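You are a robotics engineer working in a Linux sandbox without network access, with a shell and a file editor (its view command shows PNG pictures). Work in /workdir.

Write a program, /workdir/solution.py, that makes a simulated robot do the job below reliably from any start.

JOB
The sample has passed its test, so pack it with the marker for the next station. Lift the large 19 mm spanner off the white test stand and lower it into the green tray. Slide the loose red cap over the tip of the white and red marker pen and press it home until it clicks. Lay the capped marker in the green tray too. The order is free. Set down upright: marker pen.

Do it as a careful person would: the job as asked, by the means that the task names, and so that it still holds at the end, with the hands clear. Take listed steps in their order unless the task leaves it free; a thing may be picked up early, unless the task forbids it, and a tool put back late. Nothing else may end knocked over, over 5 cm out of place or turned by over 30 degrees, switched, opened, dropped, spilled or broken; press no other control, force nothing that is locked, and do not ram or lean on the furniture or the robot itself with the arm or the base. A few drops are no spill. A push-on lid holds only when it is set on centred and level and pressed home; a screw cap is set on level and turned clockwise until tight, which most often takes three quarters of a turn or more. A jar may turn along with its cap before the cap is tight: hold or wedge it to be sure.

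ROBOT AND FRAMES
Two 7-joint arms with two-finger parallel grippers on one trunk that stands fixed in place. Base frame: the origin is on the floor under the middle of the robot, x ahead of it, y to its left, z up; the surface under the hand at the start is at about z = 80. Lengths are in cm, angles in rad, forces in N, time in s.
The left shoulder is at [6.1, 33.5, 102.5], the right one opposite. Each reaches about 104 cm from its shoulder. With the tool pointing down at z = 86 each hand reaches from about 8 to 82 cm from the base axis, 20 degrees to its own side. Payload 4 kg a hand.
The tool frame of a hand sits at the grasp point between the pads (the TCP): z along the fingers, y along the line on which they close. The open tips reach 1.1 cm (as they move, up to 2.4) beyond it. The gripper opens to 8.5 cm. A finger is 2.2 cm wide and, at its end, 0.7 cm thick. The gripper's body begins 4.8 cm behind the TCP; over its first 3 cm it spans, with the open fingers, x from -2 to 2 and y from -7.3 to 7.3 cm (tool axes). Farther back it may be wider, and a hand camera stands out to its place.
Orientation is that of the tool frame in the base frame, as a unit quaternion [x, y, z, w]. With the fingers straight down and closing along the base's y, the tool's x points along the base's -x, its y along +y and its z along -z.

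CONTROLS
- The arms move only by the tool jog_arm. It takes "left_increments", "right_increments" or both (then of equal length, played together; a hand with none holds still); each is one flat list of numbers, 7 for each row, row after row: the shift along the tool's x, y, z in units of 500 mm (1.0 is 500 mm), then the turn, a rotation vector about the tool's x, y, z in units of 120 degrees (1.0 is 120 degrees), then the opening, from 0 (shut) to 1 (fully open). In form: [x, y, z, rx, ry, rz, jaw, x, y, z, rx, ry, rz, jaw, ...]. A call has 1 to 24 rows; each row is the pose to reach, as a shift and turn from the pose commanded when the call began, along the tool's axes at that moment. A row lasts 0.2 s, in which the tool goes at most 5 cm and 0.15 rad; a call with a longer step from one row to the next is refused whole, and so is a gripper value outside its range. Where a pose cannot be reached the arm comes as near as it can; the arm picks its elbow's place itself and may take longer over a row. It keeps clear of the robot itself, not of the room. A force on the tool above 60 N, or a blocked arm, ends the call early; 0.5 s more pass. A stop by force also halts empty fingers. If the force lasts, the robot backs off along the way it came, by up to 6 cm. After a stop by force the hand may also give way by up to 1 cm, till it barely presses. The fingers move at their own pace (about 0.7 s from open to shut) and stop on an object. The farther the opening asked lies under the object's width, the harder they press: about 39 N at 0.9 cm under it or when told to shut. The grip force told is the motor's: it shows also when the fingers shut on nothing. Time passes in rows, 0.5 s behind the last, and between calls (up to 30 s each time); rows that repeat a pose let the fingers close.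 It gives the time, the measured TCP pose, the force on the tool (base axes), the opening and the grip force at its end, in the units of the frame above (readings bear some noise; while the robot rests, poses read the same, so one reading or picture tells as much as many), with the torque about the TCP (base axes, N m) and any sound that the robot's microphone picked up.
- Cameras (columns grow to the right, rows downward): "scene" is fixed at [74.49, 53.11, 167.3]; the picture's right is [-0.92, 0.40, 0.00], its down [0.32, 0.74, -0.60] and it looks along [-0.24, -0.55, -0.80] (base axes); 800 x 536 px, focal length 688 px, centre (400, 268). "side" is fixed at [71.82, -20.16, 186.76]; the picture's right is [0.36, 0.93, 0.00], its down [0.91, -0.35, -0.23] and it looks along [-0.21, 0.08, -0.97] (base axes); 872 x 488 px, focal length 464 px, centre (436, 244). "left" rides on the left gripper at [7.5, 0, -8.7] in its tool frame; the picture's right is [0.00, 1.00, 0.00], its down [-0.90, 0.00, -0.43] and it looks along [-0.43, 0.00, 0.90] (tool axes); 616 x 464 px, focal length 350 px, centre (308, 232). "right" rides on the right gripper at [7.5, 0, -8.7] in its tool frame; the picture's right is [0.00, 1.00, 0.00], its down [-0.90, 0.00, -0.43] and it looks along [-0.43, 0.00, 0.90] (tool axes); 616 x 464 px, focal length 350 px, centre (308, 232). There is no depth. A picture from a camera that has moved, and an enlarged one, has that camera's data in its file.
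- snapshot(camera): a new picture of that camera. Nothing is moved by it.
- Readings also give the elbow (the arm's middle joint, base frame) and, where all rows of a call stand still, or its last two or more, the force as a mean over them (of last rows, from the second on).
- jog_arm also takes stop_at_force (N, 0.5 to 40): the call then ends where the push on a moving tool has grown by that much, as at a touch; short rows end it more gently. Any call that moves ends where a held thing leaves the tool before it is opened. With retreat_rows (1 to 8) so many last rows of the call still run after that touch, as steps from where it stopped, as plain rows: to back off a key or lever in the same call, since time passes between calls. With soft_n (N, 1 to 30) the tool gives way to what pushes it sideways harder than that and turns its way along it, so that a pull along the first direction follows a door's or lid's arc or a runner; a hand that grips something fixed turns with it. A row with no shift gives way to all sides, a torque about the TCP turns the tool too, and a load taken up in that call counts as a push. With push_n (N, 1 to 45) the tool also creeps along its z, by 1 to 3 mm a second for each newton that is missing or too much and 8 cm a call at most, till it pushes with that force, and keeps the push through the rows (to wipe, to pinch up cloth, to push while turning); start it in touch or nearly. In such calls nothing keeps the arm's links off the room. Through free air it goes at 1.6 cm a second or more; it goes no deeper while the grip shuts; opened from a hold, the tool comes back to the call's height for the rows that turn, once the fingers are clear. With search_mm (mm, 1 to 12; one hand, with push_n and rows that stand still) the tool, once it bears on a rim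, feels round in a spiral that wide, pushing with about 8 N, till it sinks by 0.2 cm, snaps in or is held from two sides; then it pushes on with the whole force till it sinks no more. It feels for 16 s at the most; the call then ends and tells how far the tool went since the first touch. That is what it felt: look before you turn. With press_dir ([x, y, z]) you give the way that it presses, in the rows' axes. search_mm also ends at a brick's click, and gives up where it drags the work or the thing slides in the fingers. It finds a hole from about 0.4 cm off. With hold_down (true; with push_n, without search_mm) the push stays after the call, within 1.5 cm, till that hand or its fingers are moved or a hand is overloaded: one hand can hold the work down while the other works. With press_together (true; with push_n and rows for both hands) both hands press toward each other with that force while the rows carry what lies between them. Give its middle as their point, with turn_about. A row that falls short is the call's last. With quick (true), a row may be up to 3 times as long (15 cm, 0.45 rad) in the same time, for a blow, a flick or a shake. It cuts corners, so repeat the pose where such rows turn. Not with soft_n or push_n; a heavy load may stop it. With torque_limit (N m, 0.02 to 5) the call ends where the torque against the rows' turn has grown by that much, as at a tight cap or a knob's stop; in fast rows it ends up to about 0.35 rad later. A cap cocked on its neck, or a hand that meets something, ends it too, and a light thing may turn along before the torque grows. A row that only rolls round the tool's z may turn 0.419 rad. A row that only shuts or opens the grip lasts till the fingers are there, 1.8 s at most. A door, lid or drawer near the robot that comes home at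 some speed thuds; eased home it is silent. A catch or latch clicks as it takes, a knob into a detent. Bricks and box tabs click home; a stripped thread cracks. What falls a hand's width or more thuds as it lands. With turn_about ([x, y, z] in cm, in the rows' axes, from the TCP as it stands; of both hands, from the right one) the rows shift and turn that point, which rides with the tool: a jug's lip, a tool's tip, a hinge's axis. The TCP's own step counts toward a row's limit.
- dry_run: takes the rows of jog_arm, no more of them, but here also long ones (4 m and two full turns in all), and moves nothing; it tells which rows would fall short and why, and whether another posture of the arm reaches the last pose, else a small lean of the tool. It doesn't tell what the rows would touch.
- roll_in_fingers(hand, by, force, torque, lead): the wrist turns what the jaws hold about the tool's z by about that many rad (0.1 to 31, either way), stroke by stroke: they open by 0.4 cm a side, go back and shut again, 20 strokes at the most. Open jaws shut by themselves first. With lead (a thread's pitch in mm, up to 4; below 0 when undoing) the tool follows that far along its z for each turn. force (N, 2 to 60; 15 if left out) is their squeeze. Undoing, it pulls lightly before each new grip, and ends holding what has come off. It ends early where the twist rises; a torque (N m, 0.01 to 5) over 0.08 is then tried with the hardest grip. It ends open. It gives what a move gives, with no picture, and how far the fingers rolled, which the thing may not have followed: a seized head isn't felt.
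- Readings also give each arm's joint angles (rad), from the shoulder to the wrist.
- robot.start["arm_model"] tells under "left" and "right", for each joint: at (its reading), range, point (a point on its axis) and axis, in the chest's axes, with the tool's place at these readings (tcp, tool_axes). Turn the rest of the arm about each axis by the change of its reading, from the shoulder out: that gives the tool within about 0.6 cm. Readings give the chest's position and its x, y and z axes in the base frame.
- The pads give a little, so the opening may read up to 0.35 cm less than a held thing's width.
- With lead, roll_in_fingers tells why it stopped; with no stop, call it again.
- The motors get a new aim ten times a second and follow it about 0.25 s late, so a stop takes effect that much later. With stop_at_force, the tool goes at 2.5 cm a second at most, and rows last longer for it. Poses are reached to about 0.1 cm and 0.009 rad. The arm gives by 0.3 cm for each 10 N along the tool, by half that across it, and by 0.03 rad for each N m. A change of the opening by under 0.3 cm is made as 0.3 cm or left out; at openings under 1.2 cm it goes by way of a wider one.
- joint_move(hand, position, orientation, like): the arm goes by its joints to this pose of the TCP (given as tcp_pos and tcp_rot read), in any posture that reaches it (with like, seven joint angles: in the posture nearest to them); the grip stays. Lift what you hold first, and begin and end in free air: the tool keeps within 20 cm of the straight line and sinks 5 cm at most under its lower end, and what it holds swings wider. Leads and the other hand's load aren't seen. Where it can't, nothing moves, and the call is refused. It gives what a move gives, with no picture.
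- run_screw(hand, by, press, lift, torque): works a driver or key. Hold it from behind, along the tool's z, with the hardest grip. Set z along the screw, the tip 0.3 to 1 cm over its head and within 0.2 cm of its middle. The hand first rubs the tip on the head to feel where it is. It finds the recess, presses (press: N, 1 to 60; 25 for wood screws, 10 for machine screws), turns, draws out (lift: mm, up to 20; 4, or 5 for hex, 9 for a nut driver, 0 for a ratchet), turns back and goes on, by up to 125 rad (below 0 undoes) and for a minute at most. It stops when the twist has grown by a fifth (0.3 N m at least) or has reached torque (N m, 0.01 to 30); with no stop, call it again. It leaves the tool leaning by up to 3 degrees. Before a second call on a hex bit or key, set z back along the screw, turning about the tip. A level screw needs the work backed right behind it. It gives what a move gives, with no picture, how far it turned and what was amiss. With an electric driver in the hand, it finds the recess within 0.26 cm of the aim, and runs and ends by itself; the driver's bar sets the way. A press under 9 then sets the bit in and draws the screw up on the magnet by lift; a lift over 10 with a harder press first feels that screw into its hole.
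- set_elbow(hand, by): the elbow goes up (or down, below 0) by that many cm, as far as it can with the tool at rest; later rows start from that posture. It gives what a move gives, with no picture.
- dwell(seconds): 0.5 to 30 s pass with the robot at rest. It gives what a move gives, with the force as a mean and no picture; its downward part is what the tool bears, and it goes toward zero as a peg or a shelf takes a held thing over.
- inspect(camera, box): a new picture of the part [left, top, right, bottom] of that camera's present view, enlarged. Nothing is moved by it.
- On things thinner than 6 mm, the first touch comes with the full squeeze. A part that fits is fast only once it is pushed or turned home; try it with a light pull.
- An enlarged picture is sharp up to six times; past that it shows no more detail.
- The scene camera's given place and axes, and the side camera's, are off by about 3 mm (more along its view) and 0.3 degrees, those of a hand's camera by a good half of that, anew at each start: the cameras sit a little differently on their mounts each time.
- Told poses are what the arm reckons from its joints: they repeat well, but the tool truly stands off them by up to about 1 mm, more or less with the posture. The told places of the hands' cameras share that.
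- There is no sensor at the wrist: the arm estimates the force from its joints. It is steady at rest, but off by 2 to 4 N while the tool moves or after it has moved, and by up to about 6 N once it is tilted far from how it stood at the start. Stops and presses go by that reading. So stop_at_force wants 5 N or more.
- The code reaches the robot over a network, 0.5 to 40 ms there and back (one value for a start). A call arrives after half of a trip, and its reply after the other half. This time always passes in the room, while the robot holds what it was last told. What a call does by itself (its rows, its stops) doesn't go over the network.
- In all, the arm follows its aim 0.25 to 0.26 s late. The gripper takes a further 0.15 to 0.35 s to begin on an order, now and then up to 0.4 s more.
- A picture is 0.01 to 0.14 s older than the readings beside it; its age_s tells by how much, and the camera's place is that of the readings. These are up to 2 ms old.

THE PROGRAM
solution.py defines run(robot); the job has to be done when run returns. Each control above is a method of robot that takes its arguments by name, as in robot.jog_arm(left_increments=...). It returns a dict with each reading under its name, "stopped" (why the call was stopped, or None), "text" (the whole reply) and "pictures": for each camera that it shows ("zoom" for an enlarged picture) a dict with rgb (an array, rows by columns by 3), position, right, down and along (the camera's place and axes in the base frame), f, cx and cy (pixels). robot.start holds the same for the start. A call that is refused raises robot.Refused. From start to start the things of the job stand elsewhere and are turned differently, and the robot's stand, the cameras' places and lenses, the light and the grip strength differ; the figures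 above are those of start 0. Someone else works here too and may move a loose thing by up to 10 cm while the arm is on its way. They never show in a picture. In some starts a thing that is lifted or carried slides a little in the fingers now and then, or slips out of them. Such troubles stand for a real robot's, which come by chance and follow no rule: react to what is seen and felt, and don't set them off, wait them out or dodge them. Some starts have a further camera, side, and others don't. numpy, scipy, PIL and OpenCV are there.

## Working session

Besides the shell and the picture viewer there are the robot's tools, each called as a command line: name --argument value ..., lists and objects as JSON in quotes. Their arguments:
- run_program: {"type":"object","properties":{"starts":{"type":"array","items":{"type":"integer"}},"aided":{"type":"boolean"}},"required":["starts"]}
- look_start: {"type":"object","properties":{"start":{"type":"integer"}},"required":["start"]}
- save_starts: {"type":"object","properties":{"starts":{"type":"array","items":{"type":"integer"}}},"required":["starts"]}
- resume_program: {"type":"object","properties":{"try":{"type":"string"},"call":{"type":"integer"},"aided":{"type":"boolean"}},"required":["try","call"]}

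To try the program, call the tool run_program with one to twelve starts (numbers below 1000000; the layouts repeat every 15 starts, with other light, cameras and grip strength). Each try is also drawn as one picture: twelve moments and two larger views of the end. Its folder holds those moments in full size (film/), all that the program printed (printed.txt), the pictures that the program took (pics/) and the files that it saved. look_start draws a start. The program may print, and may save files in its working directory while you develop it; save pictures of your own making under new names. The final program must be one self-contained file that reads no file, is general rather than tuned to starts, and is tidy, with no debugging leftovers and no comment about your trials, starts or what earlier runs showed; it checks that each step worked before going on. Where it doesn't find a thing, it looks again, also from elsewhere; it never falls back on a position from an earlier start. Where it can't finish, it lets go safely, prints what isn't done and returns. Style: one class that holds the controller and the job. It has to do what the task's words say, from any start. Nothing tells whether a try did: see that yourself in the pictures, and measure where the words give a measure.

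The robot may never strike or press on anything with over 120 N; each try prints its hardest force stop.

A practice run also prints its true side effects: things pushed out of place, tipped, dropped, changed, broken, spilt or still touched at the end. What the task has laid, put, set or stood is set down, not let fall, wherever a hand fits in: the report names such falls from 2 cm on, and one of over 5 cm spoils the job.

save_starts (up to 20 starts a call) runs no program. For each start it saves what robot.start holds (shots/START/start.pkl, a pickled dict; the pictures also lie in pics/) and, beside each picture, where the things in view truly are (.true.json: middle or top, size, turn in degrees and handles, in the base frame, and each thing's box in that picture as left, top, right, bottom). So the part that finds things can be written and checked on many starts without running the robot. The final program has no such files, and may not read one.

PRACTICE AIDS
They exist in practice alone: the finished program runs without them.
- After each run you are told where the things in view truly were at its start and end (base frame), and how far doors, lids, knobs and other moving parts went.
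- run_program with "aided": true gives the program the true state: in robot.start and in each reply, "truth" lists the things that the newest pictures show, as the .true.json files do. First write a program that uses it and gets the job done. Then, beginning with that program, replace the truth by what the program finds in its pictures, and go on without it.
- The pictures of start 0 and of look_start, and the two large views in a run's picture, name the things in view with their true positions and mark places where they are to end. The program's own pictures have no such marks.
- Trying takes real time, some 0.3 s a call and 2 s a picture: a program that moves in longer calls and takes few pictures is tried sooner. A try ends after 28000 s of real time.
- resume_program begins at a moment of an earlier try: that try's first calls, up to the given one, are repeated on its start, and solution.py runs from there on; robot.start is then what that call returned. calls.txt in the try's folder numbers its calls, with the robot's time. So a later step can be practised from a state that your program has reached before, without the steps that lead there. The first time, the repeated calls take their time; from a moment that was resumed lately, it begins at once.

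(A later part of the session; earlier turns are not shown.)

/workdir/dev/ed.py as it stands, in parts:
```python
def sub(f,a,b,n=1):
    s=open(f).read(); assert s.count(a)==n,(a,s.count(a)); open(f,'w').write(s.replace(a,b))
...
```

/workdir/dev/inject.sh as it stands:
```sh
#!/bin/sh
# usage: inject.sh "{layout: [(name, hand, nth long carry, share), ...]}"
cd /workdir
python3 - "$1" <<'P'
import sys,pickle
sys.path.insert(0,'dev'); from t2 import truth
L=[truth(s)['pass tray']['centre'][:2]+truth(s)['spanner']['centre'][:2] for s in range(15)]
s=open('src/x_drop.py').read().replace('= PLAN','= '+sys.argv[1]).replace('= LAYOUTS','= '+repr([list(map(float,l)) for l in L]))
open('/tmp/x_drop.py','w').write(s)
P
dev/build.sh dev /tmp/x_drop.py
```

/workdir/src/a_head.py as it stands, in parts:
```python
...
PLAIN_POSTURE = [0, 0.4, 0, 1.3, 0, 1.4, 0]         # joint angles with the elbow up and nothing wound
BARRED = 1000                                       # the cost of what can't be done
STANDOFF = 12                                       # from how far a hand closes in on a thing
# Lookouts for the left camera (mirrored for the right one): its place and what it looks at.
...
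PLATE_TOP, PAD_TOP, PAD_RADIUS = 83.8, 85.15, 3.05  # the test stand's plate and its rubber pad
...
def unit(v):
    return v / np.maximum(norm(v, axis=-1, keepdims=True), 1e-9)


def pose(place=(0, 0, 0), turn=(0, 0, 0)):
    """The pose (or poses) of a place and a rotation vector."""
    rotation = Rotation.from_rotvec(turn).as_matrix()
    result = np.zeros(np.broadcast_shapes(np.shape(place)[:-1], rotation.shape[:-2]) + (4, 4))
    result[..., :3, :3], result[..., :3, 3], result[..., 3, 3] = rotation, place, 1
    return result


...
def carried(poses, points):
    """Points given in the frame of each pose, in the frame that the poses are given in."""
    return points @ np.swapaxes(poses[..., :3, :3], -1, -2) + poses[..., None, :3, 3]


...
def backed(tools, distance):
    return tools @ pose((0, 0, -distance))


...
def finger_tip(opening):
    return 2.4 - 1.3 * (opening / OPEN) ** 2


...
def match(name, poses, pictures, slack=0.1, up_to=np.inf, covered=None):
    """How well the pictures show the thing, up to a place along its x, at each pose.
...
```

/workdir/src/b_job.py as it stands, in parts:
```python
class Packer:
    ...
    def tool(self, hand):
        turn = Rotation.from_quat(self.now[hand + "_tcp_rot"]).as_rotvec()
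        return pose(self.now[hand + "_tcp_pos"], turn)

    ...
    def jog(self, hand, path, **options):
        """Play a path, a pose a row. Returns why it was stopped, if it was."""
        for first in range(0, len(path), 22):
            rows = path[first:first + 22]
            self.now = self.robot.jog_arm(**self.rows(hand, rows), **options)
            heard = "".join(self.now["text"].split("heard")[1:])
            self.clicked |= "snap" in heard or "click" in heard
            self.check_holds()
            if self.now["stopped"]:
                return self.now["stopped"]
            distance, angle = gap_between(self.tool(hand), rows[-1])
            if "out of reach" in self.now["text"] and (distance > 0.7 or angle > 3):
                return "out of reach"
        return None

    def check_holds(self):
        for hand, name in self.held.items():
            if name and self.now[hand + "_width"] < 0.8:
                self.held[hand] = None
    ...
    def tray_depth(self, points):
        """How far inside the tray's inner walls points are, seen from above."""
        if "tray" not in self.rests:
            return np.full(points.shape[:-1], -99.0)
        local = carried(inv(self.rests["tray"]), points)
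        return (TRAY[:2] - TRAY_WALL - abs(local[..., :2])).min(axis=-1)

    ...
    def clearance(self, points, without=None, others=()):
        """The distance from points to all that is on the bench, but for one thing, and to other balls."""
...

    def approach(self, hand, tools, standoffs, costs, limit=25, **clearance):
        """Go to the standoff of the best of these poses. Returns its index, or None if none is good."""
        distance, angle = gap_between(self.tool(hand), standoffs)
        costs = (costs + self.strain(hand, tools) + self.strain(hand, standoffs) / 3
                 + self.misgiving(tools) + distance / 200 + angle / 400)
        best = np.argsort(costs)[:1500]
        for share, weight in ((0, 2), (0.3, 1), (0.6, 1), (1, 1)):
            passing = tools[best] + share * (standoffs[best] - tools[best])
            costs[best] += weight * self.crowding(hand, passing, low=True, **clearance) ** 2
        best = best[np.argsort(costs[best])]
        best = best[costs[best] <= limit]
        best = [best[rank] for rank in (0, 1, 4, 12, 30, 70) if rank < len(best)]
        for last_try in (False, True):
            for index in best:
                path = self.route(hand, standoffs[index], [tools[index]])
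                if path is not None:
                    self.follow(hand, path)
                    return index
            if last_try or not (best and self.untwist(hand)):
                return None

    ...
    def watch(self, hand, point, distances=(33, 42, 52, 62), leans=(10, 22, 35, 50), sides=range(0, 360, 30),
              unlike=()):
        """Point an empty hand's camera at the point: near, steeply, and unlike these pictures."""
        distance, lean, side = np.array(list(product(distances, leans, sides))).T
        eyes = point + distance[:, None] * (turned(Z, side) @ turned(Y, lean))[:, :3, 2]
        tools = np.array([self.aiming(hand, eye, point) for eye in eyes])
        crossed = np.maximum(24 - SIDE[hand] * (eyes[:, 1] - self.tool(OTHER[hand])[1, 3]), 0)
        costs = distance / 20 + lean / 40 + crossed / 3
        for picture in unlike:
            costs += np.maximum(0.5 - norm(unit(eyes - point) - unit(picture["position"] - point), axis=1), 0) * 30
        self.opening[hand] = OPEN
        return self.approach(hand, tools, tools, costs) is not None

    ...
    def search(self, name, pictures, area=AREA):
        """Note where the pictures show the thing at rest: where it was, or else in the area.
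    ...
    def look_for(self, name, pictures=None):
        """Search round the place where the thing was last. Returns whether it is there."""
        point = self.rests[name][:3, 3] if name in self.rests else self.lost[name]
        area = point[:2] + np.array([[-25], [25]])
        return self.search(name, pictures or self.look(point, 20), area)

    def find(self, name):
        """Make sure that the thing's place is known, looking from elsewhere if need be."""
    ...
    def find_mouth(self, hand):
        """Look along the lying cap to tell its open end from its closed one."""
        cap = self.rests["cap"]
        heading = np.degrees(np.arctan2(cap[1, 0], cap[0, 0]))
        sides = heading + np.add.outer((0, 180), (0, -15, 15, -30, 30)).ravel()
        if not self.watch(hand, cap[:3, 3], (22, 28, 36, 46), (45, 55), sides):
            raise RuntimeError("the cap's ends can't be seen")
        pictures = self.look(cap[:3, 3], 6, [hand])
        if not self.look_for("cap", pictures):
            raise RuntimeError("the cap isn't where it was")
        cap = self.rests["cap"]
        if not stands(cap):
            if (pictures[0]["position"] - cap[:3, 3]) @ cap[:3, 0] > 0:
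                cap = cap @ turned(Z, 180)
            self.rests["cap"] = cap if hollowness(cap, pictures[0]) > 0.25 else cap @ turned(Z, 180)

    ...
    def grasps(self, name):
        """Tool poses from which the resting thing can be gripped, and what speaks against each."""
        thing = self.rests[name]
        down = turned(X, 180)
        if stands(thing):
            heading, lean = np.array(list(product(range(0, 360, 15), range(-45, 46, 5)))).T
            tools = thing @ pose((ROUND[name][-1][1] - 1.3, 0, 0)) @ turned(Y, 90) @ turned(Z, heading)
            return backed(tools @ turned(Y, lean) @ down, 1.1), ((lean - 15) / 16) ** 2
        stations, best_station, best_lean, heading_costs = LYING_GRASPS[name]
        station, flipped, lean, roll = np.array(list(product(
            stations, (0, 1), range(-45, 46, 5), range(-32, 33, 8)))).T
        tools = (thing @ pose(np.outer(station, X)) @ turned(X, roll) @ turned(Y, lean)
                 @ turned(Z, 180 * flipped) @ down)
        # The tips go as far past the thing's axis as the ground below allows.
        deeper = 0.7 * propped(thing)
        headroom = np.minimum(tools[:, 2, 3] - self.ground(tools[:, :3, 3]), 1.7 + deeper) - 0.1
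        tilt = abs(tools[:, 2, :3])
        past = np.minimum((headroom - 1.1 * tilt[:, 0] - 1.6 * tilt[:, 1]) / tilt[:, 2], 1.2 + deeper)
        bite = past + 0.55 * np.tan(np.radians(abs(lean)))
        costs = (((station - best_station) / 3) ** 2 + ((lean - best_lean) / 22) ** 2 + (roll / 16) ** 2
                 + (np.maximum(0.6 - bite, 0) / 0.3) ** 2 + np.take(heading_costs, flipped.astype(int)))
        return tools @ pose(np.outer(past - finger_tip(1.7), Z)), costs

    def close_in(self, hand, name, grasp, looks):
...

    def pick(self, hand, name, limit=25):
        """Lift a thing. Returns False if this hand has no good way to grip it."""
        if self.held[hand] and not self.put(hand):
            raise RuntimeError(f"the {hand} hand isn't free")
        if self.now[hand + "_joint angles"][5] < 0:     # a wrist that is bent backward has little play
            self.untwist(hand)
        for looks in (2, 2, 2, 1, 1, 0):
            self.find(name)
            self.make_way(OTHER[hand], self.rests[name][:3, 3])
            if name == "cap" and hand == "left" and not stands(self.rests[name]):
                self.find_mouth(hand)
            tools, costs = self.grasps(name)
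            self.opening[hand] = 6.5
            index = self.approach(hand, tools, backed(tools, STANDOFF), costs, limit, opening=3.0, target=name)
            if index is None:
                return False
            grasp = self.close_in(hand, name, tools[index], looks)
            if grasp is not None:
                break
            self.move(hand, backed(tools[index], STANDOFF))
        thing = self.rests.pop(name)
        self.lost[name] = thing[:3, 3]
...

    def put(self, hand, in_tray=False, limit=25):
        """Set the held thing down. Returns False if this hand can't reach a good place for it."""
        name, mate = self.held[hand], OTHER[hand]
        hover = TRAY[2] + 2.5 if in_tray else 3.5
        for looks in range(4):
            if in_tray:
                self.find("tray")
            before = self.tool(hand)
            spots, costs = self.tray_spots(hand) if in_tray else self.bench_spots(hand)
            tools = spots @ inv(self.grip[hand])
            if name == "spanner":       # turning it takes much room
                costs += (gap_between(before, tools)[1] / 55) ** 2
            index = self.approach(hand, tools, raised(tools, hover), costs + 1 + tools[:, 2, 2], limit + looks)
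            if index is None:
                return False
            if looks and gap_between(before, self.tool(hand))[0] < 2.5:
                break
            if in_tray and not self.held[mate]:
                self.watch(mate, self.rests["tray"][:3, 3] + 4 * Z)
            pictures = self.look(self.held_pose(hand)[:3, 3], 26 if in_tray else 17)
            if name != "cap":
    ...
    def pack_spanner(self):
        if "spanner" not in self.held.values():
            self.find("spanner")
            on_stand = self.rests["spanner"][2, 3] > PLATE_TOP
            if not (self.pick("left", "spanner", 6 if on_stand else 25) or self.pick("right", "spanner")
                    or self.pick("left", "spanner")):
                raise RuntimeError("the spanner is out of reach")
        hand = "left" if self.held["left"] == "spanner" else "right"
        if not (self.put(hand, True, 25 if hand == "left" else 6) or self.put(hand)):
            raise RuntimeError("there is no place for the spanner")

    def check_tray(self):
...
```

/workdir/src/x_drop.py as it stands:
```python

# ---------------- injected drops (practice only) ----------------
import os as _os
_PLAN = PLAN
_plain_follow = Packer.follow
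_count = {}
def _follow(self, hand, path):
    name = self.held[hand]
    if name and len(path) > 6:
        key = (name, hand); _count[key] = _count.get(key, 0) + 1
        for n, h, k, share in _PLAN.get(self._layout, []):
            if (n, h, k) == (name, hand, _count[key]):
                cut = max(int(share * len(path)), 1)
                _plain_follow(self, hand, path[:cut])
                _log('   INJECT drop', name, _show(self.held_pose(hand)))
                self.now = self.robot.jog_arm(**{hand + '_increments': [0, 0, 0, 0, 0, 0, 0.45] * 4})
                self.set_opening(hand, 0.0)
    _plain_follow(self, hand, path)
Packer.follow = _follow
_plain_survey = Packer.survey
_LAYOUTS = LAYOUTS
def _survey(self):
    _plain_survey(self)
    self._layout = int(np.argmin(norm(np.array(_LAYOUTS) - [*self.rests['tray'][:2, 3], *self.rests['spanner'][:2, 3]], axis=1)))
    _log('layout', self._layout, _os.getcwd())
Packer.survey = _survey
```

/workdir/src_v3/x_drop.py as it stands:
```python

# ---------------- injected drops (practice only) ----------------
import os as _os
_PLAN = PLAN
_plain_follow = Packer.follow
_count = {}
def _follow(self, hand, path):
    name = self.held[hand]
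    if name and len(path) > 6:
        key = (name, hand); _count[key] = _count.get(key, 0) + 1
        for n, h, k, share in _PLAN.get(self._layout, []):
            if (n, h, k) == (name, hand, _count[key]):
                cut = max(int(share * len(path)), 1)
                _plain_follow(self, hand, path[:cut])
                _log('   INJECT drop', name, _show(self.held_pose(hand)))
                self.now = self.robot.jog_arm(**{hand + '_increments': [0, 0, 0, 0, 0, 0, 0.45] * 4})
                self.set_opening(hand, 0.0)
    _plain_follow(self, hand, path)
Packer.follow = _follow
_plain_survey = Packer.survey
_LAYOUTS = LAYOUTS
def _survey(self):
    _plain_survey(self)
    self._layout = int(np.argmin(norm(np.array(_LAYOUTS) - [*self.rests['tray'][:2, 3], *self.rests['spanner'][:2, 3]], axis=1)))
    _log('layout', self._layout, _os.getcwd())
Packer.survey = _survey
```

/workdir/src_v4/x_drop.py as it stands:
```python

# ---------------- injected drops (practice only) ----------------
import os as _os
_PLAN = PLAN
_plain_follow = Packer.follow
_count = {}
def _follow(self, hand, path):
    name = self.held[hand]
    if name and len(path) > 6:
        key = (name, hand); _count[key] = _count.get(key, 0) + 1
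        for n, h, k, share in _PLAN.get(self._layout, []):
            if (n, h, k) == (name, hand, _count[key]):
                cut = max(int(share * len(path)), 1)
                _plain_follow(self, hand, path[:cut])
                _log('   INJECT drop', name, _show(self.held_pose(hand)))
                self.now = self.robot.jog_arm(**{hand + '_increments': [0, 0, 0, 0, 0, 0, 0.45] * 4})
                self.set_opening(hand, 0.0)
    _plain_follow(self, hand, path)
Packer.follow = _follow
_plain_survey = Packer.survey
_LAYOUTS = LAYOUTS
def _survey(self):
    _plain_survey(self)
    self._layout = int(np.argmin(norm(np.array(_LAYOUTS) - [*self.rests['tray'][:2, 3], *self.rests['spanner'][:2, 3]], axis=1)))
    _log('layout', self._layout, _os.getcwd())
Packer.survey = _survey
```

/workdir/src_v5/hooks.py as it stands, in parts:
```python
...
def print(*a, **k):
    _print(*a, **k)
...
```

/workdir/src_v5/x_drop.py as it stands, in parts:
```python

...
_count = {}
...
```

```bash
cd /workdir/dev; python3 - <<'E'
from ed import *
sub(B,'''        if "spanner" not in self.held.values():
            self.find("spanner")
            on_stand = self.rests["spanner"][2, 3] > PLATE_TOP
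            if not (self.pick("left", "spanner", 6 if on_stand else 25) or self.pick("right", "spanner")
                    or self.pick("left", "spanner")):
                raise RuntimeError("the spanner is out of reach")
        hand = "left" if self.held["left"] == "spanner" else "right"
        if not (self.put(hand, True, 25 if hand == "left" else 6) or self.put(hand)):
            raise RuntimeError("there is no place for the spanner")
''','''        """The test stand allows only a grip off its balance, so it goes by way of the bench."""
        if "spanner" not in self.held.values():
            self.find("spanner")
            hands = ("right", "left") if self.rests["spanner"][2, 3] > PLATE_TOP else ("left", "right")
            if not any(self.pick(hand, "spanner") for hand in hands):
                raise RuntimeError("the spanner is out of reach")
        hand = "left" if self.held["left"] == "spanner" else "right"
        if not (hand == "left" and self.put(hand, True) or self.put(hand)):
            raise RuntimeError("there is no place for the spanner")
''')
sub(B,'def pick(self, hand, name, limit=25):','def pick(self, hand, name):')
sub(B,'backed(tools, STANDOFF), costs, limit, opening=3.0','backed(tools, STANDOFF), costs, opening=3.0')
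sub(B,'def put(self, hand, in_tray=False, limit=25):','def put(self, hand, in_tray=False):')
sub(B,'costs + 1 + tools[:, 2, 2], limit + looks)','costs + 1 + tools[:, 2, 2] - looks)')
sub(B,'def approach(self, hand, tools, standoffs, costs, limit=25, **clearance):','def approach(self, hand, tools, standoffs, costs, **clearance):')
sub(B,'best[costs[best] <= limit]','best[costs[best] <= BEARABLE]')
sub(A,'''BARRED = 1000                                       # the cost of what can't be done
''','''BEARABLE = 25                                       # the highest cost of a pose that is still used
BARRED = 1000                                       # the cost of what can't be done
''')
sub(B,'''                    return None
                grasp = self.rests[name] @ inv(before) @ grasp
''','''                    return None
                if look and name == "spanner":      # from so near, its ends are out of view
                    self.rests[name] = before
                grasp = self.rests[name] @ inv(before) @ grasp
''')
sub(B,'''        """Point an empty hand's camera at the point: near, steeply, and unlike these pictures."""''',
'''        """Point an empty hand's camera at the point: near, steeply, in clear sight, unlike these pictures."""''')
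sub(B,'''        costs = distance / 20 + lean / 40 + crossed / 3
''','''        sights = point + unit(eyes - point)[:, None] * np.arange(3, 15, 0.5)[:, None]
        costs = distance / 20 + lean / 40 + crossed / 3 + 5 * (self.clearance(sights).min(axis=1) < 0.6)
''')
sub(B,'''        if not self.look_for("cap", pictures):
            raise''','''        if not self.look_for("cap", pictures):
            self.failed.append(self.tool(hand))
            raise''')
sub(B,'''        costs = (((station - best_station) / 3) ** 2 + ((lean - best_lean) / 22) ** 2 + (roll / 16) ** 2
                 + (np.maximum(0.6 - bite, 0) / 0.3) ** 2 + np.take(heading_costs, flipped.astype(int)))
        return tools @ pose(np.outer(past - finger_tip(1.7), Z)), costs
''','''        astride_wall = np.prod(self.tray_depth(carried(tools, np.outer((-1.4, 1.4), Y))), axis=1) < 0
        costs = (((station - best_station) / 3) ** 2 + ((lean - best_lean) / 22) ** 2 + (roll / 16) ** 2
                 + (np.maximum(0.6 - bite, 0) / 0.3) ** 2 + np.take(heading_costs, flipped.astype(int)))
        return tools @ pose(np.outer(past - finger_tip(1.7), Z)), costs + BARRED * astride_wall
''')
E
cd ..; grep -n "limit" src/b_job.py; grep -n "INJECT\|Setback" runs/042_start321/log.txt | head -5; grep -n "^_PLAN" runs/042_start321/solution.py; awk 'length>115' src/a_head.py src/b_job.py
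```

```text
97:        """A cost that grows toward the limits of the arm, and as its wrist comes near the bench."""
13:   INJECT drop cap (61.44 0.24 90.10 h-47.7 e89.8)
15:>> Setback: the cap slipped out of the left hand.
18:>> Setback: the cap isn't where it was.
21:>> Setback: the cap isn't where it was.
24:>> Setback: the cap isn't where it was.
1527:_PLAN = {l: [('cap','left',1+(l%2),0.5)] for l in range(15)}
```

```bash
cd /workdir; dev/inject.sh "{6: [('cap','left',1,0.5)]}"
```

```text
1559 solution.py
```

run_program --starts '[321,22,41,15,17,52]' --aided true

```text
start 321: the program ran to its end; ended at 302 s after 197 calls; force stops 0; side effects: none; picture: runs/047_start321/film.png
truly, at the start (base frame, cm): spanner middle [83.2, -27.9, 85.6], turned -82.0 degrees; pass tray top [61.3, 13.9, 80.4], turned 68.0 degrees; marker pen middle [66.9, -6.9, 80.9], turned -90.0 degrees; pass tray middle [61.3, 13.9, 83.0], turned 68.0 degrees; marker cap middle [60.9, -17.0, 82.2], turned -90.0 degrees; bottle cap middle [70.2, -33.0, 88.8], turned -123.0 degrees; bottle cap middle [69.7, -38.0, 88.8], turned -98.0 degrees; stop key middle [78.7, 5.0, 87.9], slid to -0.0 (shut 0.0, open 0.2); nickel electrolyte bottle middle [70.2, -33.0, 84.7], turned -123.0 degrees; save key middle [78.4, 5.0, 85.7], slid to -0.0 (shut 0.0, open 0.2); list key middle [78.5, 1.3, 87.9], slid to -0.0 (shut 0.0, open 0.2); start key middle [78.3, 3.1, 85.7], slid to -0.0 (shut 0.0, open 0.2)
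truly, at the end (base frame, cm): spanner middle [61.7, 14.2, 80.9], turned -144.0 degrees; pass tray top [61.3, 13.9, 80.4], turned 68.0 degrees; marker pen middle [59.6, 25.4, 86.3], turned 18.0 degrees; marker cap middle [59.6, 25.5, 91.4], turned 167.0 degrees; bottle cap middle [69.7, -38.0, 88.8], turned -98.0 degrees; bottle cap middle [70.2, -33.0, 88.8], turned -123.0 degrees; chrome electrolyte bottle middle [69.7, -38.0, 84.7], turned -98.0 degrees; water beaker middle [69.0, -43.4, 83.1], turned -138.0 degrees; nickel electrolyte bottle middle [70.2, -33.0, 84.7], turned -123.0 degrees; waste beaker middle [68.5, -49.6, 83.1], turned -140.0 degrees; test cell middle [86.3, -30.4, 97.1], slid to -0.2 (shut -0.2, open 0.4); rubber pad middle [82.5, -28.8, 84.5], turned -90.0 degrees; test head middle [92.0, -28.7, 101.9], slid to 9.0 (shut 0.0, open 10.0); pass tray middle [61.3, 13.9, 83.0], turned 68.0 degrees; pipette plunger middle [81.0, 55.8, 81.5], slid to -0.0 (shut 0.0, open 1.5); left tilt foot middle [78.4, 15.5, 81.9], turned to -0.0 degrees (shut 0.0, open 95.0)
truly, parts that move: stop key slides from 0 (shut) to 2 (open) mm: -0 at the start, -0 to -0 on the way, -0 at the end; save key slides from 0 (shut) to 2 (open) mm: -0 at the start, -0 to -0 on the way, -0 at the end; list key slides from 0 (shut) to 2 (open) mm: -0 at the start, -0 to -0 on the way, -0 at the end; start key slides from 0 (shut) to 2 (open) mm: -0 at the start, -0 to -0 on the way, -0 at the end; mode key slides from 0 (shut) to 2 (open) mm: -0 at the start, -0 to -0 on the way, -0 at the end; end point knob turns from -60 (shut) to 60 (open) degrees: 0 at the start, 0 to 0 on the way, 0 at the end; left tilt foot turns from 0 (shut) to 95 (open) degrees: -0 at the start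, -0 to -0 on the way, -0 at the end; balance knob turns from -120 (shut) to 120 (open) degrees: 0 at the start, 0 to 0 on the way, 0 at the end
Setback: the cap slipped out of the left hand.
Setback: the left hand didn't get hold of the spanner.
Done.
calls 197 pictures 42 time 302.0

start 22: the program ran to its end; ended at 296 s after 200 calls; force stops 0; side effects: none; picture: runs/047_start22/film.png
truly, at the start (base frame, cm): spanner middle [73.2, -22.9, 85.6], turned -82.0 degrees; pass tray top [62.6, 37.1, 80.4], turned -17.0 degrees; marker pen middle [56.9, -1.9, 80.9], turned -90.0 degrees; bottle cap middle [60.2, -28.0, 88.8], turned -123.0 degrees; marker cap middle [50.9, -12.0, 82.2], turned -90.0 degrees; bottle cap middle [59.7, -33.0, 88.8], turned -98.0 degrees; nickel electrolyte bottle middle [60.2, -28.0, 84.7], turned -123.0 degrees; chrome electrolyte bottle middle [59.7, -33.0, 84.7], turned -98.0 degrees; stop key middle [68.7, 10.0, 87.9], slid to -0.0 (shut 0.0, open 0.2); list key middle [68.5, 6.3, 87.9], slid to -0.0 (shut 0.0, open 0.2); save key middle [68.4, 10.0, 85.7], slid to -0.0 (shut 0.0, open 0.2); start key middle [68.3, 8.1, 85.7], slid to -0.0 (shut 0.0, open 0.2); water beaker middle [59.0, -38.4, 83.1], turned -138.0 degrees; mode key middle [68.3, 6.3, 85.7], slid to -0.0 (shut 0.0, open 0.2); end point knob middle [67.5, 3.1, 86.3], turned to 0.0 degrees (shut -60.0, open 60.0); left tilt foot middle [68.4, 20.5, 81.9], turned to -0.0 degrees (shut 0.0, open 95.0)
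truly, at the end (base frame, cm): spanner middle [62.3, 36.9, 80.9], turned 14.0 degrees; pass tray top [62.6, 37.1, 80.4], turned -17.0 degrees; marker pen middle [55.1, 46.0, 86.3], turned -169.0 degrees; marker cap middle [55.0, 46.1, 91.4], turned -115.0 degrees; bottle cap middle [59.7, -33.0, 88.8], turned -98.0 degrees; bottle cap middle [60.2, -28.0, 88.8], turned -123.0 degrees; chrome electrolyte bottle middle [59.7, -33.0, 84.7], turned -98.0 degrees; test cell middle [76.3, -25.4, 97.1], slid to -0.2 (shut -0.2, open 0.4); water beaker middle [59.0, -38.4, 83.1], turned -138.0 degrees; waste beaker middle [58.5, -44.6, 83.1], turned -140.0 degrees; nickel electrolyte bottle middle [60.2, -28.0, 84.7], turned -123.0 degrees; pass tray middle [62.6, 37.1, 83.0], turned -17.0 degrees; test head middle [82.0, -23.7, 101.9], slid to 9.0 (shut 0.0, open 10.0); rubber pad middle [73.0, -23.8, 84.5], turned -90.0 degrees; left tilt foot middle [68.4, 20.5, 81.9], turned to -0.0 degrees (shut 0.0, open 95.0); anvil middle [52.8, -75.0, 112.9], slid to -0.0 (shut -3.0, open 3.5)
truly, parts that move: stop key slides from 0 (shut) to 2 (open) mm: -0 at the start, -0 to -0 on the way, -0 at the end; list key slides from 0 (shut) to 2 (open) mm: -0 at the start, -0 to -0 on the way, -0 at the end; save key slides from 0 (shut) to 2 (open) mm: -0 at the start, -0 to -0 on the way, -0 at the end; start key slides from 0 (shut) to 2 (open) mm: -0 at the start, -0 to -0 on the way, -0 at the end; mode key slides from 0 (shut) to 2 (open) mm: -0 at the start, -0 to -0 on the way, -0 at the end; end point knob turns from -60 (shut) to 60 (open) degrees: 0 at the start, 0 to 0 on the way, 0 at the end; left tilt foot turns from 0 (shut) to 95 (open) degrees: -0 at the start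, -0 to -0 on the way, -0 at the end; balance knob turns from -120 (shut) to 120 (open) degrees: 0 at the start, 0 to 0 on the way, 0 at the end
Setback: the spanner slipped out of the right hand.
Setback: the spanner slipped out of the right hand.
Done.
calls 200 pictures 50 time 296.3

start 41: the program ran to its end; ended at 324 s after 213 calls; force stops 0; side effects: none; picture: runs/047_start41/film.png
truly, at the start (base frame, cm): spanner middle [73.2, -22.9, 85.6], turned -82.0 degrees; pass tray top [50.9, 14.7, 80.4], turned -177.0 degrees; marker pen middle [56.9, -1.9, 80.9], turned -90.0 degrees; pass tray middle [50.9, 14.7, 83.0], turned -177.0 degrees; bottle cap middle [60.2, -28.0, 88.8], turned -123.0 degrees; stop key middle [68.7, 10.0, 87.9], slid to -0.0 (shut 0.0, open 0.2); bottle cap middle [59.7, -33.0, 88.8], turned -98.0 degrees; list key middle [68.5, 6.3, 87.9], slid to -0.0 (shut 0.0, open 0.2); save key middle [68.4, 10.0, 85.7], slid to -0.0 (shut 0.0, open 0.2); start key middle [68.3, 8.1, 85.7], slid to -0.0 (shut 0.0, open 0.2); mode key middle [68.3, 6.3, 85.7], slid to -0.0 (shut 0.0, open 0.2); end point knob middle [67.5, 3.1, 86.3], turned to 0.0 degrees (shut -60.0, open 60.0); marker cap middle [50.9, -12.0, 82.2], turned -90.0 degrees; left tilt foot middle [68.4, 20.5, 81.9], turned to -0.0 degrees (shut 0.0, open 95.0); nickel electrolyte bottle middle [60.2, -28.0, 84.7], turned -123.0 degrees; balance knob middle [67.4, -3.3, 86.5], turned to 0.0 degrees (shut -120.0, open 120.0)
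truly, at the end (base frame, cm): spanner middle [50.5, 14.8, 80.9], turned -29.0 degrees; pass tray top [50.9, 14.8, 80.4], turned -177.0 degrees; marker pen middle [60.1, 21.3, 86.3], turned -33.0 degrees; bottle cap middle [59.7, -33.0, 88.8], turned -98.0 degrees; bottle cap middle [60.2, -28.0, 88.8], turned -123.0 degrees; marker cap middle [60.0, 21.2, 91.4], turned -57.0 degrees; chrome electrolyte bottle middle [59.7, -33.0, 84.7], turned -98.0 degrees; test cell middle [76.3, -25.4, 97.1], slid to -0.2 (shut -0.2, open 0.4); water beaker middle [59.0, -38.4, 83.1], turned -138.0 degrees; waste beaker middle [58.5, -44.6, 83.1], turned -140.0 degrees; nickel electrolyte bottle middle [60.2, -28.0, 84.7], turned -123.0 degrees; test head middle [82.0, -23.7, 101.9], slid to 9.0 (shut 0.0, open 10.0); rubber pad middle [72.5, -23.8, 84.5], turned -90.0 degrees; left tilt foot middle [68.4, 20.5, 81.9], turned to -0.0 degrees (shut 0.0, open 95.0); anvil middle [52.8, -75.0, 112.9], slid to -0.0 (shut -3.0, open 3.5); handwheel middle [52.4, -75.0, 100.9], turned to -0.0 degrees (shut -1350.0, open 1560.0)
truly, parts that move: stop key slides from 0 (shut) to 2 (open) mm: -0 at the start, -0 to -0 on the way, -0 at the end; list key slides from 0 (shut) to 2 (open) mm: -0 at the start, -0 to -0 on the way, -0 at the end; save key slides from 0 (shut) to 2 (open) mm: -0 at the start, -0 to -0 on the way, -0 at the end; start key slides from 0 (shut) to 2 (open) mm: -0 at the start, -0 to -0 on the way, -0 at the end; mode key slides from 0 (shut) to 2 (open) mm: -0 at the start, -0 to -0 on the way, -0 at the end; end point knob turns from -60 (shut) to 60 (open) degrees: 0 at the start, 0 to 0 on the way, 0 at the end; left tilt foot turns from 0 (shut) to 95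 (open) degrees: -0 at the start, -0 to -0 on the way, -0 at the end; balance knob turns from -120 (shut) to 120 (open) degrees: 0 at the start, 0 to 0 on the way, 0 at the end
Setback: the spanner slipped out of the left hand.
Done.
calls 213 pictures 49 time 324.2

start 15: the program ran to its end; ended at 275 s after 187 calls; force stops 0; side effects: none; picture: runs/047_start15/film.png
truly, at the start (base frame, cm): spanner middle [78.2, -27.9, 85.6], turned -82.0 degrees; pass tray top [56.3, 21.8, 80.4], turned 8.0 degrees; marker pen middle [61.9, -6.9, 80.9], turned -90.0 degrees; bottle cap middle [64.7, -38.0, 88.8], turned -98.0 degrees; bottle cap middle [65.2, -33.0, 88.8], turned -123.0 degrees; chrome electrolyte bottle middle [64.7, -38.0, 84.7], turned -98.0 degrees; nickel electrolyte bottle middle [65.2, -33.0, 84.7], turned -123.0 degrees; water beaker middle [64.0, -43.4, 83.1], turned -138.0 degrees; waste beaker middle [63.5, -49.6, 83.1], turned -140.0 degrees; marker cap middle [55.9, -17.0, 82.2], turned -90.0 degrees; test cell middle [81.3, -30.4, 97.1], slid to -0.2 (shut -0.2, open 0.4); pass tray middle [56.3, 21.8, 83.0], turned 8.0 degrees; rubber pad middle [77.5, -28.8, 84.5], turned -90.0 degrees; test head middle [87.0, -28.7, 101.9], slid to 9.0 (shut 0.0, open 10.0); balance knob middle [72.4, -8.3, 86.5], turned to 0.0 degrees (shut -120.0, open 120.0); test stand middle [84.1, -24.7, 94.4], turned -90.0 degrees
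truly, at the end (base frame, cm): spanner middle [56.2, 21.6, 80.9], turned -24.0 degrees; pass tray top [56.3, 21.8, 80.4], turned 8.0 degrees; marker pen middle [65.2, 28.8, 86.3], turned 67.0 degrees; bottle cap middle [64.7, -38.0, 88.8], turned -98.0 degrees; marker cap middle [65.1, 28.7, 91.4], turned -67.0 degrees; bottle cap middle [65.2, -33.0, 88.8], turned -123.0 degrees; chrome electrolyte bottle middle [64.7, -38.0, 84.7], turned -98.0 degrees; nickel electrolyte bottle middle [65.2, -33.0, 84.7], turned -123.0 degrees; water beaker middle [64.0, -43.4, 83.1], turned -138.0 degrees; test cell middle [81.3, -30.4, 97.1], slid to -0.2 (shut -0.2, open 0.4); waste beaker middle [63.5, -49.6, 83.1], turned -140.0 degrees; test head middle [87.0, -28.7, 101.9], slid to 9.0 (shut 0.0, open 10.0); pass tray middle [56.3, 21.8, 83.0], turned 8.0 degrees; rubber pad middle [77.5, -28.8, 84.5], turned -90.0 degrees; pipette plunger middle [76.0, 55.8, 81.5], slid to -0.0 (shut 0.0, open 1.5); left tilt foot middle [73.4, 15.5, 81.9], turned to -0.0 degrees (shut 0.0, open 95.0)
truly, parts that move: test cell slides from -2 (shut) to 4 (open) mm: -2 at the start, -2 to -2 on the way, -2 at the end; test head slides from 0 (shut) to 100 (open) mm: 90 at the start, 90 to 90 on the way, 90 at the end; balance knob turns from -120 (shut) to 120 (open) degrees: 0 at the start, 0 to 0 on the way, 0 at the end; stop key slides from 0 (shut) to 2 (open) mm: -0 at the start, -0 to -0 on the way, -0 at the end; list key slides from 0 (shut) to 2 (open) mm: -0 at the start, -0 to -0 on the way, -0 at the end; save key slides from 0 (shut) to 2 (open) mm: -0 at the start, -0 to -0 on the way, -0 at the end; start key slides from 0 (shut) to 2 (open) mm: -0 at the start, -0 to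 -0 on the way, -0 at the end; mode key slides from 0 (shut) to 2 (open) mm: -0 at the start, -0 to -0 on the way, -0 at the end
Setback: the marker slipped out of the right hand.
Setback: the spanner slipped out of the left hand.
Done.
calls 187 pictures 43 time 274.9

start 17: the program ran to its end; ended at 382 s after 253 calls; force stops 0; side effects: none; picture: runs/047_start17/film.png
truly, at the start (base frame, cm): spanner middle [78.2, -27.9, 85.6], turned -82.0 degrees; pass tray top [55.9, 22.0, 80.4], turned -10.0 degrees; marker pen middle [61.9, -6.9, 80.9], turned -90.0 degrees; pass tray middle [55.9, 22.0, 83.0], turned -10.0 degrees; marker cap middle [55.9, -17.0, 82.2], turned -90.0 degrees; bottle cap middle [65.2, -33.0, 88.8], turned -123.0 degrees; stop key middle [73.7, 5.0, 87.9], slid to -0.0 (shut 0.0, open 0.2); save key middle [73.4, 5.0, 85.7], slid to -0.0 (shut 0.0, open 0.2); list key middle [73.5, 1.3, 87.9], slid to -0.0 (shut 0.0, open 0.2); bottle cap middle [64.7, -38.0, 88.8], turned -98.0 degrees; start key middle [73.3, 3.1, 85.7], slid to -0.0 (shut 0.0, open 0.2); left tilt foot middle [73.4, 15.5, 81.9], turned to -0.0 degrees (shut 0.0, open 95.0); mode key middle [73.3, 1.3, 85.7], slid to -0.0 (shut 0.0, open 0.2); end point knob middle [72.5, -1.9, 86.3], turned to 0.0 degrees (shut -60.0, open 60.0); nickel electrolyte bottle middle [65.2, -33.0, 84.7], turned -123.0 degrees; chrome electrolyte bottle middle [64.7, -38.0, 84.7], turned -98.0 degrees
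truly, at the end (base frame, cm): spanner middle [55.6, 22.2, 80.9], turned -42.0 degrees; pass tray top [55.9, 22.0, 80.4], turned -10.0 degrees; marker pen middle [66.4, 26.3, 86.3], turned 7.0 degrees; bottle cap middle [64.7, -38.0, 88.8], turned -98.0 degrees; bottle cap middle [65.2, -33.0, 88.8], turned -123.0 degrees; marker cap middle [66.5, 26.3, 91.4], turned 75.0 degrees; chrome electrolyte bottle middle [64.7, -38.0, 84.7], turned -98.0 degrees; nickel electrolyte bottle middle [65.2, -33.0, 84.7], turned -123.0 degrees; water beaker middle [64.0, -43.4, 83.1], turned -138.0 degrees; test cell middle [81.3, -30.4, 97.1], slid to -0.2 (shut -0.2, open 0.4); waste beaker middle [63.5, -49.6, 83.1], turned -140.0 degrees; test head middle [87.0, -28.7, 101.9], slid to 9.0 (shut 0.0, open 10.0); pass tray middle [55.9, 22.0, 83.0], turned -10.0 degrees; rubber pad middle [77.5, -28.8, 84.5], turned -90.0 degrees; pipette plunger middle [76.0, 55.8, 81.5], slid to -0.0 (shut 0.0, open 1.5); left tilt foot middle [73.4, 15.5, 81.9], turned to -0.0 degrees (shut 0.0, open 95.0)
truly, parts that move: stop key slides from 0 (shut) to 2 (open) mm: -0 at the start, -0 to -0 on the way, -0 at the end; save key slides from 0 (shut) to 2 (open) mm: -0 at the start, -0 to -0 on the way, -0 at the end; list key slides from 0 (shut) to 2 (open) mm: -0 at the start, -0 to -0 on the way, -0 at the end; start key slides from 0 (shut) to 2 (open) mm: -0 at the start, -0 to -0 on the way, -0 at the end; left tilt foot turns from 0 (shut) to 95 (open) degrees: -0 at the start, -0 to -0 on the way, -0 at the end; mode key slides from 0 (shut) to 2 (open) mm: -0 at the start, -0 to -0 on the way, -0 at the end; end point knob turns from -60 (shut) to 60 (open) degrees: 0 at the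 start, 0 to 0 on the way, 0 at the end; balance knob turns from -120 (shut) to 120 (open) degrees: 0 at the start, 0 to 0 on the way, 0 at the end
Setback: the cap slipped out of the left hand.
Setback: the cap slipped out of the left hand.
Setback: the spanner slipped out of the left hand.
Setback: the spanner slipped out of the left hand.
Done.
calls 253 pictures 53 time 382.2

start 52: the program ran to its end; ended at 214 s after 134 calls; force stops 0; side effects: none; picture: runs/047_start52/film.png
truly, at the start (base frame, cm): spanner middle [73.2, -22.9, 85.6], turned -82.0 degrees; pass tray top [62.6, 37.1, 80.4], turned -17.0 degrees; marker pen middle [56.9, -1.9, 80.9], turned -90.0 degrees; handwheel middle [52.4, -75.0, 100.9], turned to -0.0 degrees (shut -1350.0, open 1560.0); anvil middle [52.8, -75.0, 112.9], slid to -0.0 (shut -3.0, open 3.5); stop key middle [68.7, 10.0, 87.9], slid to -0.0 (shut 0.0, open 0.2); list key middle [68.5, 6.3, 87.9], slid to -0.0 (shut 0.0, open 0.2); save key middle [68.4, 10.0, 85.7], slid to -0.0 (shut 0.0, open 0.2); start key middle [68.3, 8.1, 85.7], slid to -0.0 (shut 0.0, open 0.2); end point knob middle [67.5, 3.2, 86.3], turned to 0.0 degrees (shut -60.0, open 60.0); mode key middle [68.3, 6.3, 85.7], slid to -0.0 (shut 0.0, open 0.2); waste beaker middle [58.5, -44.6, 83.1], turned -140.0 degrees; reset button middle [67.4, -0.7, 86.0], slid to -0.0 (shut 0.0, open 0.2); balance knob middle [67.4, -3.3, 86.5], turned to 0.0 degrees (shut -120.0, open 120.0); left tilt foot middle [68.4, 20.5, 81.9], turned to -0.0 degrees (shut 0.0, open 95.0); marker cap middle [50.9, -12.0, 82.2], turned -90.0 degrees
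truly, at the end (base frame, cm): spanner middle [62.1, 36.9, 80.9], turned 15.0 degrees; pass tray top [62.6, 37.1, 80.4], turned -17.0 degrees; marker pen middle [55.2, 45.9, 86.3], turned -15.0 degrees; marker cap middle [55.1, 46.0, 91.4], turned -151.0 degrees; bottle cap middle [59.7, -33.0, 88.8], turned -98.0 degrees; bottle cap middle [60.2, -28.0, 88.8], turned -123.0 degrees; chrome electrolyte bottle middle [59.7, -33.0, 84.7], turned -98.0 degrees; test cell middle [76.3, -25.4, 97.1], slid to -0.2 (shut -0.2, open 0.4); water beaker middle [59.0, -38.3, 83.1], turned -138.0 degrees; waste beaker middle [58.5, -44.6, 83.1], turned -140.0 degrees; nickel electrolyte bottle middle [60.2, -28.0, 84.7], turned -123.0 degrees; pass tray middle [62.6, 37.1, 83.0], turned -17.0 degrees; test head middle [82.0, -23.6, 101.9], slid to 9.0 (shut 0.0, open 10.0); rubber pad middle [72.6, -23.8, 84.5], turned -90.0 degrees; left tilt foot middle [68.4, 20.5, 81.9], turned to -0.0 degrees (shut 0.0, open 95.0); anvil middle [52.8, -75.0, 112.9], slid to -0.0 (shut -3.0, open 3.5)
truly, parts that move: handwheel turns from -1350 (shut) to 1560 (open) degrees: -0 at the start, -0 to -0 on the way, -0 at the end; anvil slides from -30 (shut) to 35 (open) mm: -0 at the start, -0 to -0 on the way, -0 at the end; stop key slides from 0 (shut) to 2 (open) mm: -0 at the start, -0 to -0 on the way, -0 at the end; list key slides from 0 (shut) to 2 (open) mm: -0 at the start, -0 to -0 on the way, -0 at the end; save key slides from 0 (shut) to 2 (open) mm: -0 at the start, -0 to -0 on the way, -0 at the end; start key slides from 0 (shut) to 2 (open) mm: -0 at the start, -0 to -0 on the way, -0 at the end; end point knob turns from -60 (shut) to 60 (open) degrees: 0 at the start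, 0 to 0 on the way, 0 at the end; mode key slides from 0 (shut) to 2 (open) mm: -0 at the start, -0 to -0 on the way, -0 at the end
Done.
calls 134 pictures 31 time 213.7
```

```bash
cd /workdir; grep -B8 -A5 "get hold" runs/047_start321/log.txt | sed 's/ cpu.*//' | cut -c1-190; for s in 41 15 17 22; do echo == $s; grep -B4 -A1 "spanner slipped" runs/047_start$s/log.txt | grep -v "seize\|stop_at_force'\] .* w 4\|close_in" | sed 's/ cpu.*//' | cut -c1-170; done
```

```text
   #132 jog right ['stop_at_force'] [53.78, -8.71, 84.14] F [-2.3, 0.7, -2.3] w 1.59 
   #133 jog right ['stop_at_force'] [53.77, -8.7, 82.82] F [-1.7, -0.9, -1.6] w 1.59 stopped in row 12 (right hand): touch
   #134 jog right ['stop_at_force'] [53.81, -8.7, 82.81] F [-1.5, -1.4, 1.1] w 1.59 stopped in row 4 (right hand): touch
#137 212s put right tray=False True tray(61.36 13.87 80.00 h68.0 e0.0) pen(59.11 25.26 86.30 h38.0 e90.0) spanner(54.00 -13.00 80.50 h-90.0 e0.0)
#142 221s search spanner (54.50 -12.70 80.50 h-89.3 e0.0) [0.25] n1 true ([54.4, -12.7, 80.5], -89.0, 0, 142)
#144 223s search spanner (54.48 -12.72 80.50 h-88.6 e0.0) [0.2] n1 true ([54.4, -12.7, 80.5], -89.0, 0, 144)
#144 223s close_in left spanner tool (54.50 -13.20 82.45 h-89.3 e0.0) z [-0. -0. -1.] in thing [0.5  0.   1.95] crowd 0.00
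   #146 jog left ['stop_at_force'] [54.48, -13.2, 82.5] F [1.0, 0.5, 1.8] w 3.99 
>> Setback: the left hand didn't get hold of the spanner.
#161 246s search spanner (58.14 -18.88 80.50 h-88.4 e0.0) [0.37, 0.15, 0.1, 0.12, 0.08, 0.12, 0.13] n3 true ([58.5, -19.1, 80.5], -88.0, 0, 161)
#166 256s search spanner (58.70 -19.19 80.50 h-88.7 e0.0) [0.24] n1 true ([58.5, -19.1, 80.5], -88.0, 0, 166)
#168 258s search spanner (58.66 -18.67 80.50 h-88.7 e0.0) [0.23] n1 true ([58.5, -19.1, 80.5], -88.0, 0, 168)
#168 258s close_in left spanner tool (58.68 -18.32 82.60 h-88.7 e10.0) z [ 0.   -0.17 -0.98] in thing [-0.87  0.    2.1 ] crowd 0.00
   #170 jog left ['stop_at_force'] [58.62, -18.35, 82.53] F [1.1, -1.0, 1.0] w 4.05 
== 41
#144 219s pick left spanner True grip (-0.53 0.00 1.99 h0.0 e0.2) w 1.57
   #146 jog left [] [50.64, 10.8, 92.98] F [-2.1, -0.8, -1.4] w 0.0 stopped in row 21 (left hand): the held thing left the tool
>> Setback: the spanner slipped out of the left hand.
#155 234s search spanner (50.37 10.56 84.55 h-45.4 e16.6) [0.18, 0.15, 0.11, 0.3, 0.3, 0.3, 0.3] n3 true ([50.5, 10.6, 84.3], -45.0, 20, 155)
== 15
#133 204s pick left spanner True grip (-0.46 0.00 1.99 h0.0 e0.2) w 1.56
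#140 216s look_in_hand left True grip (-0.28 0.00 2.01 h-0.0 e0.8) at (56.30 21.60 89.39 h-24.2 e-0.2) [] true ([56.4, 21.5, 89.0], -24.0, 1, 140)
#140 216s search tray (56.06 21.67 80.00 h8.1 e0.0) [0.24] n2 true ([56.3, 21.8, 83.0], 8.0, 0, 140)
   #143 jog left ['stop_at_force'] [56.4, 21.53, 88.27] F [-1.2, -0.2, 1.2] w 0.0 stopped in row 7 (left hand): the held thing left the tool
>> Setback: the spanner slipped out of the left hand.
#154 232s search spanner (55.96 21.18 80.90 h-23.7 e0.0) [0.37, 0.17, 0.14, 0.4, 0.4, 0.4, 0.4] n3 true ([56.1, 21.3, 80.9], -23.0, 0, 154)
== 17
   #180 jog left [] [54.1, -7.14, 84.99] F [1.0, 1.8, 0.4] w 0.0 stopped in row 5 (left hand): the held thing left the tool
>> Setback: the spanner slipped out of the left hand.
#192 293s search spanner (54.22 -6.85 80.50 h-90.6 e0.0) [0.32, 0.32, 0.11, 0.13, 0.12, 0.13, 0.11] n3 true ([54.2, -6.8, 80.5], -90.0, 0, 192)
--
#204 312s pick left spanner True grip (-0.53 0.00 2.09 h-0.0 e0.2) w 1.56
   #206 jog left [] [54.01, -7.16, 90.43] F [-0.5, 1.4, 1.4] w 0.0 stopped in row 4 (left hand): the held thing left the tool
>> Setback: the spanner slipped out of the left hand.
#217 328s search spanner (54.04 -6.79 80.50 h-91.1 e0.0) [0.32, 0.32, 0.12, 0.12, 0.12, 0.09, 0.13] n3 true ([54.0, -6.7, 80.5], -91.0, 0, 217)
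== 22
#103 155s look_in_hand right True grip (-3.96 0.00 1.44 h180.0 e11.8) at (73.27 -22.85 88.99 h-82.4 e3.5) [] true ([73.4, -22.9, 88.0], -82.0, 0, 103)
#103 155s pick right spanner True grip (-3.96 0.00 1.44 h180.0 e11.8) w 1.6
   #105 jog right [] [67.42, -16.94, 90.74] F [-1.2, 1.8, -1.9] w 0.0 stopped in row 6 (right hand): the held thing left the tool
>> Setback: the spanner slipped out of the right hand.
#114 170s search spanner (72.01 -21.33 85.65 h-67.1 e0.0) [0.0, 0.16, 0.0, 0.26, 0.23, 0.25, 0.09] n3 true ([71.8, -21.2, 85.6], -67.0, 0, 114)
--
#125 187s look_in_hand right True grip (-1.22 0.00 1.81 h-180.0 e10.5) at (71.97 -20.99 87.94 h-67.9 e4.0) [] true ([72.1, -21.2, 88.0], -67.0, 0, 125)
#127 188s look_in_hand right True grip (-1.21 0.00 1.76 h-180.0 e10.9) at (72.00 -21.00 89.10 h-67.9 e3.6) [] true ([72.1, -21.2, 89.1], -67.0, 0, 127)
#127 188s pick right spanner True grip (-1.21 0.00 1.76 h-180.0 e10.9) w 1.6
   #129 jog right [] [62.6, -12.85, 91.45] F [-0.2, 0.4, -0.8] w 0.0 stopped in row 7 (right hand): the held thing left the tool
>> Setback: the spanner slipped out of the right hand.
#138 202s search spanner (65.47 -16.85 84.02 h-45.6 e16.0) [0.29, 0.15, 0.14, 0.34, 0.34, 0.34, 0.35] n3 true ([65.4, -16.7, 83.8], -46.0, 19, 138)
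```

```bash
cd /workdir; cat > dev/t24.py <<'E'
import glob,re
for f in sorted(glob.glob('/workdir/runs/*/log.txt')):
    if f.split('/')[-2]<'017': continue
    L=open(f).read().split('\n')
    for i,l in enumerate(L):
        m=re.match(r'>> Setback: the (cap|marker|pen) slipped',l)
        if m and not any('INJECT' in x for x in L[i-3:i]):
            p=re.search(r'\[(.*?)\] F',re.sub(r"\[('.*?')?\] ",'',L[i-1],1))
            n=next((x for x in L[i:] if ' search '+m[1] in x),'')
            print(f.split('/')[-2],m[1],p and p[1],'->',n.split(m[1],1)[-1][:36])
E
python3 dev/t24.py
```

```text
017_start20 cap 56.3, -4.62, 91.95 ->  (55.08 -11.05 80.90 h-113.6 e0.0) [
019_start15 marker 58.72, -4.67, 87.4 ->  (58.83 -6.15 80.90 h45.4 e0.0) [0.2
020_start42 marker 55.47, -3.56, 87.47 ->  (58.29 -3.68 80.90 h88.6 e0.0) [0.4
021_start46 marker 63.95, 0.09, 86.22 ->  (61.03 -0.61 80.90 h29.8 e0.0) [0.4
021_start46 marker 61.41, 0.15, 85.83 ->  (59.11 -1.92 80.90 h39.8 e0.0) [0.4
021_start46 marker 60.71, -2.19, 87.99 ->  (62.81 -5.40 80.90 h58.8 e0.0) [0.4
021_start46 cap 61.35, 4.09, 95.32 ->  (53.03 -12.38 80.90 h41.0 e0.0) [0.
046_start27 marker 56.51, -4.03, 87.32 ->  (57.47 -7.97 80.90 h84.2 e0.0) [0.4
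046_start27 marker 58.5, -2.56, 88.73 ->  (57.42 -4.24 80.90 h120.8 e0.0) [0.
046_start301 cap 61.4, 12.82, 89.3 ->  (69.39 17.67 80.90 h-145.5 e0.0) [0
047_start15 marker 59.52, -6.89, 86.15 ->  (57.70 -7.15 80.90 h14.5 e0.0) [0.4
047_start17 cap 56.23, -12.07, 92.07 ->  (59.55 -30.02 80.90 h138.5 e0.0) [0
047_start17 cap 57.68, -11.64, 91.27 ->  (60.99 -16.06 80.90 h-179.4 e0.0) [/workdir/dev/t24.py:8: DeprecationWarning: 'count' is passed as positional argument
  p=re.search(r'\[(.*?)\] F',re.sub(r"\[('.*?')?\] ",'',L[i-1],1))
```

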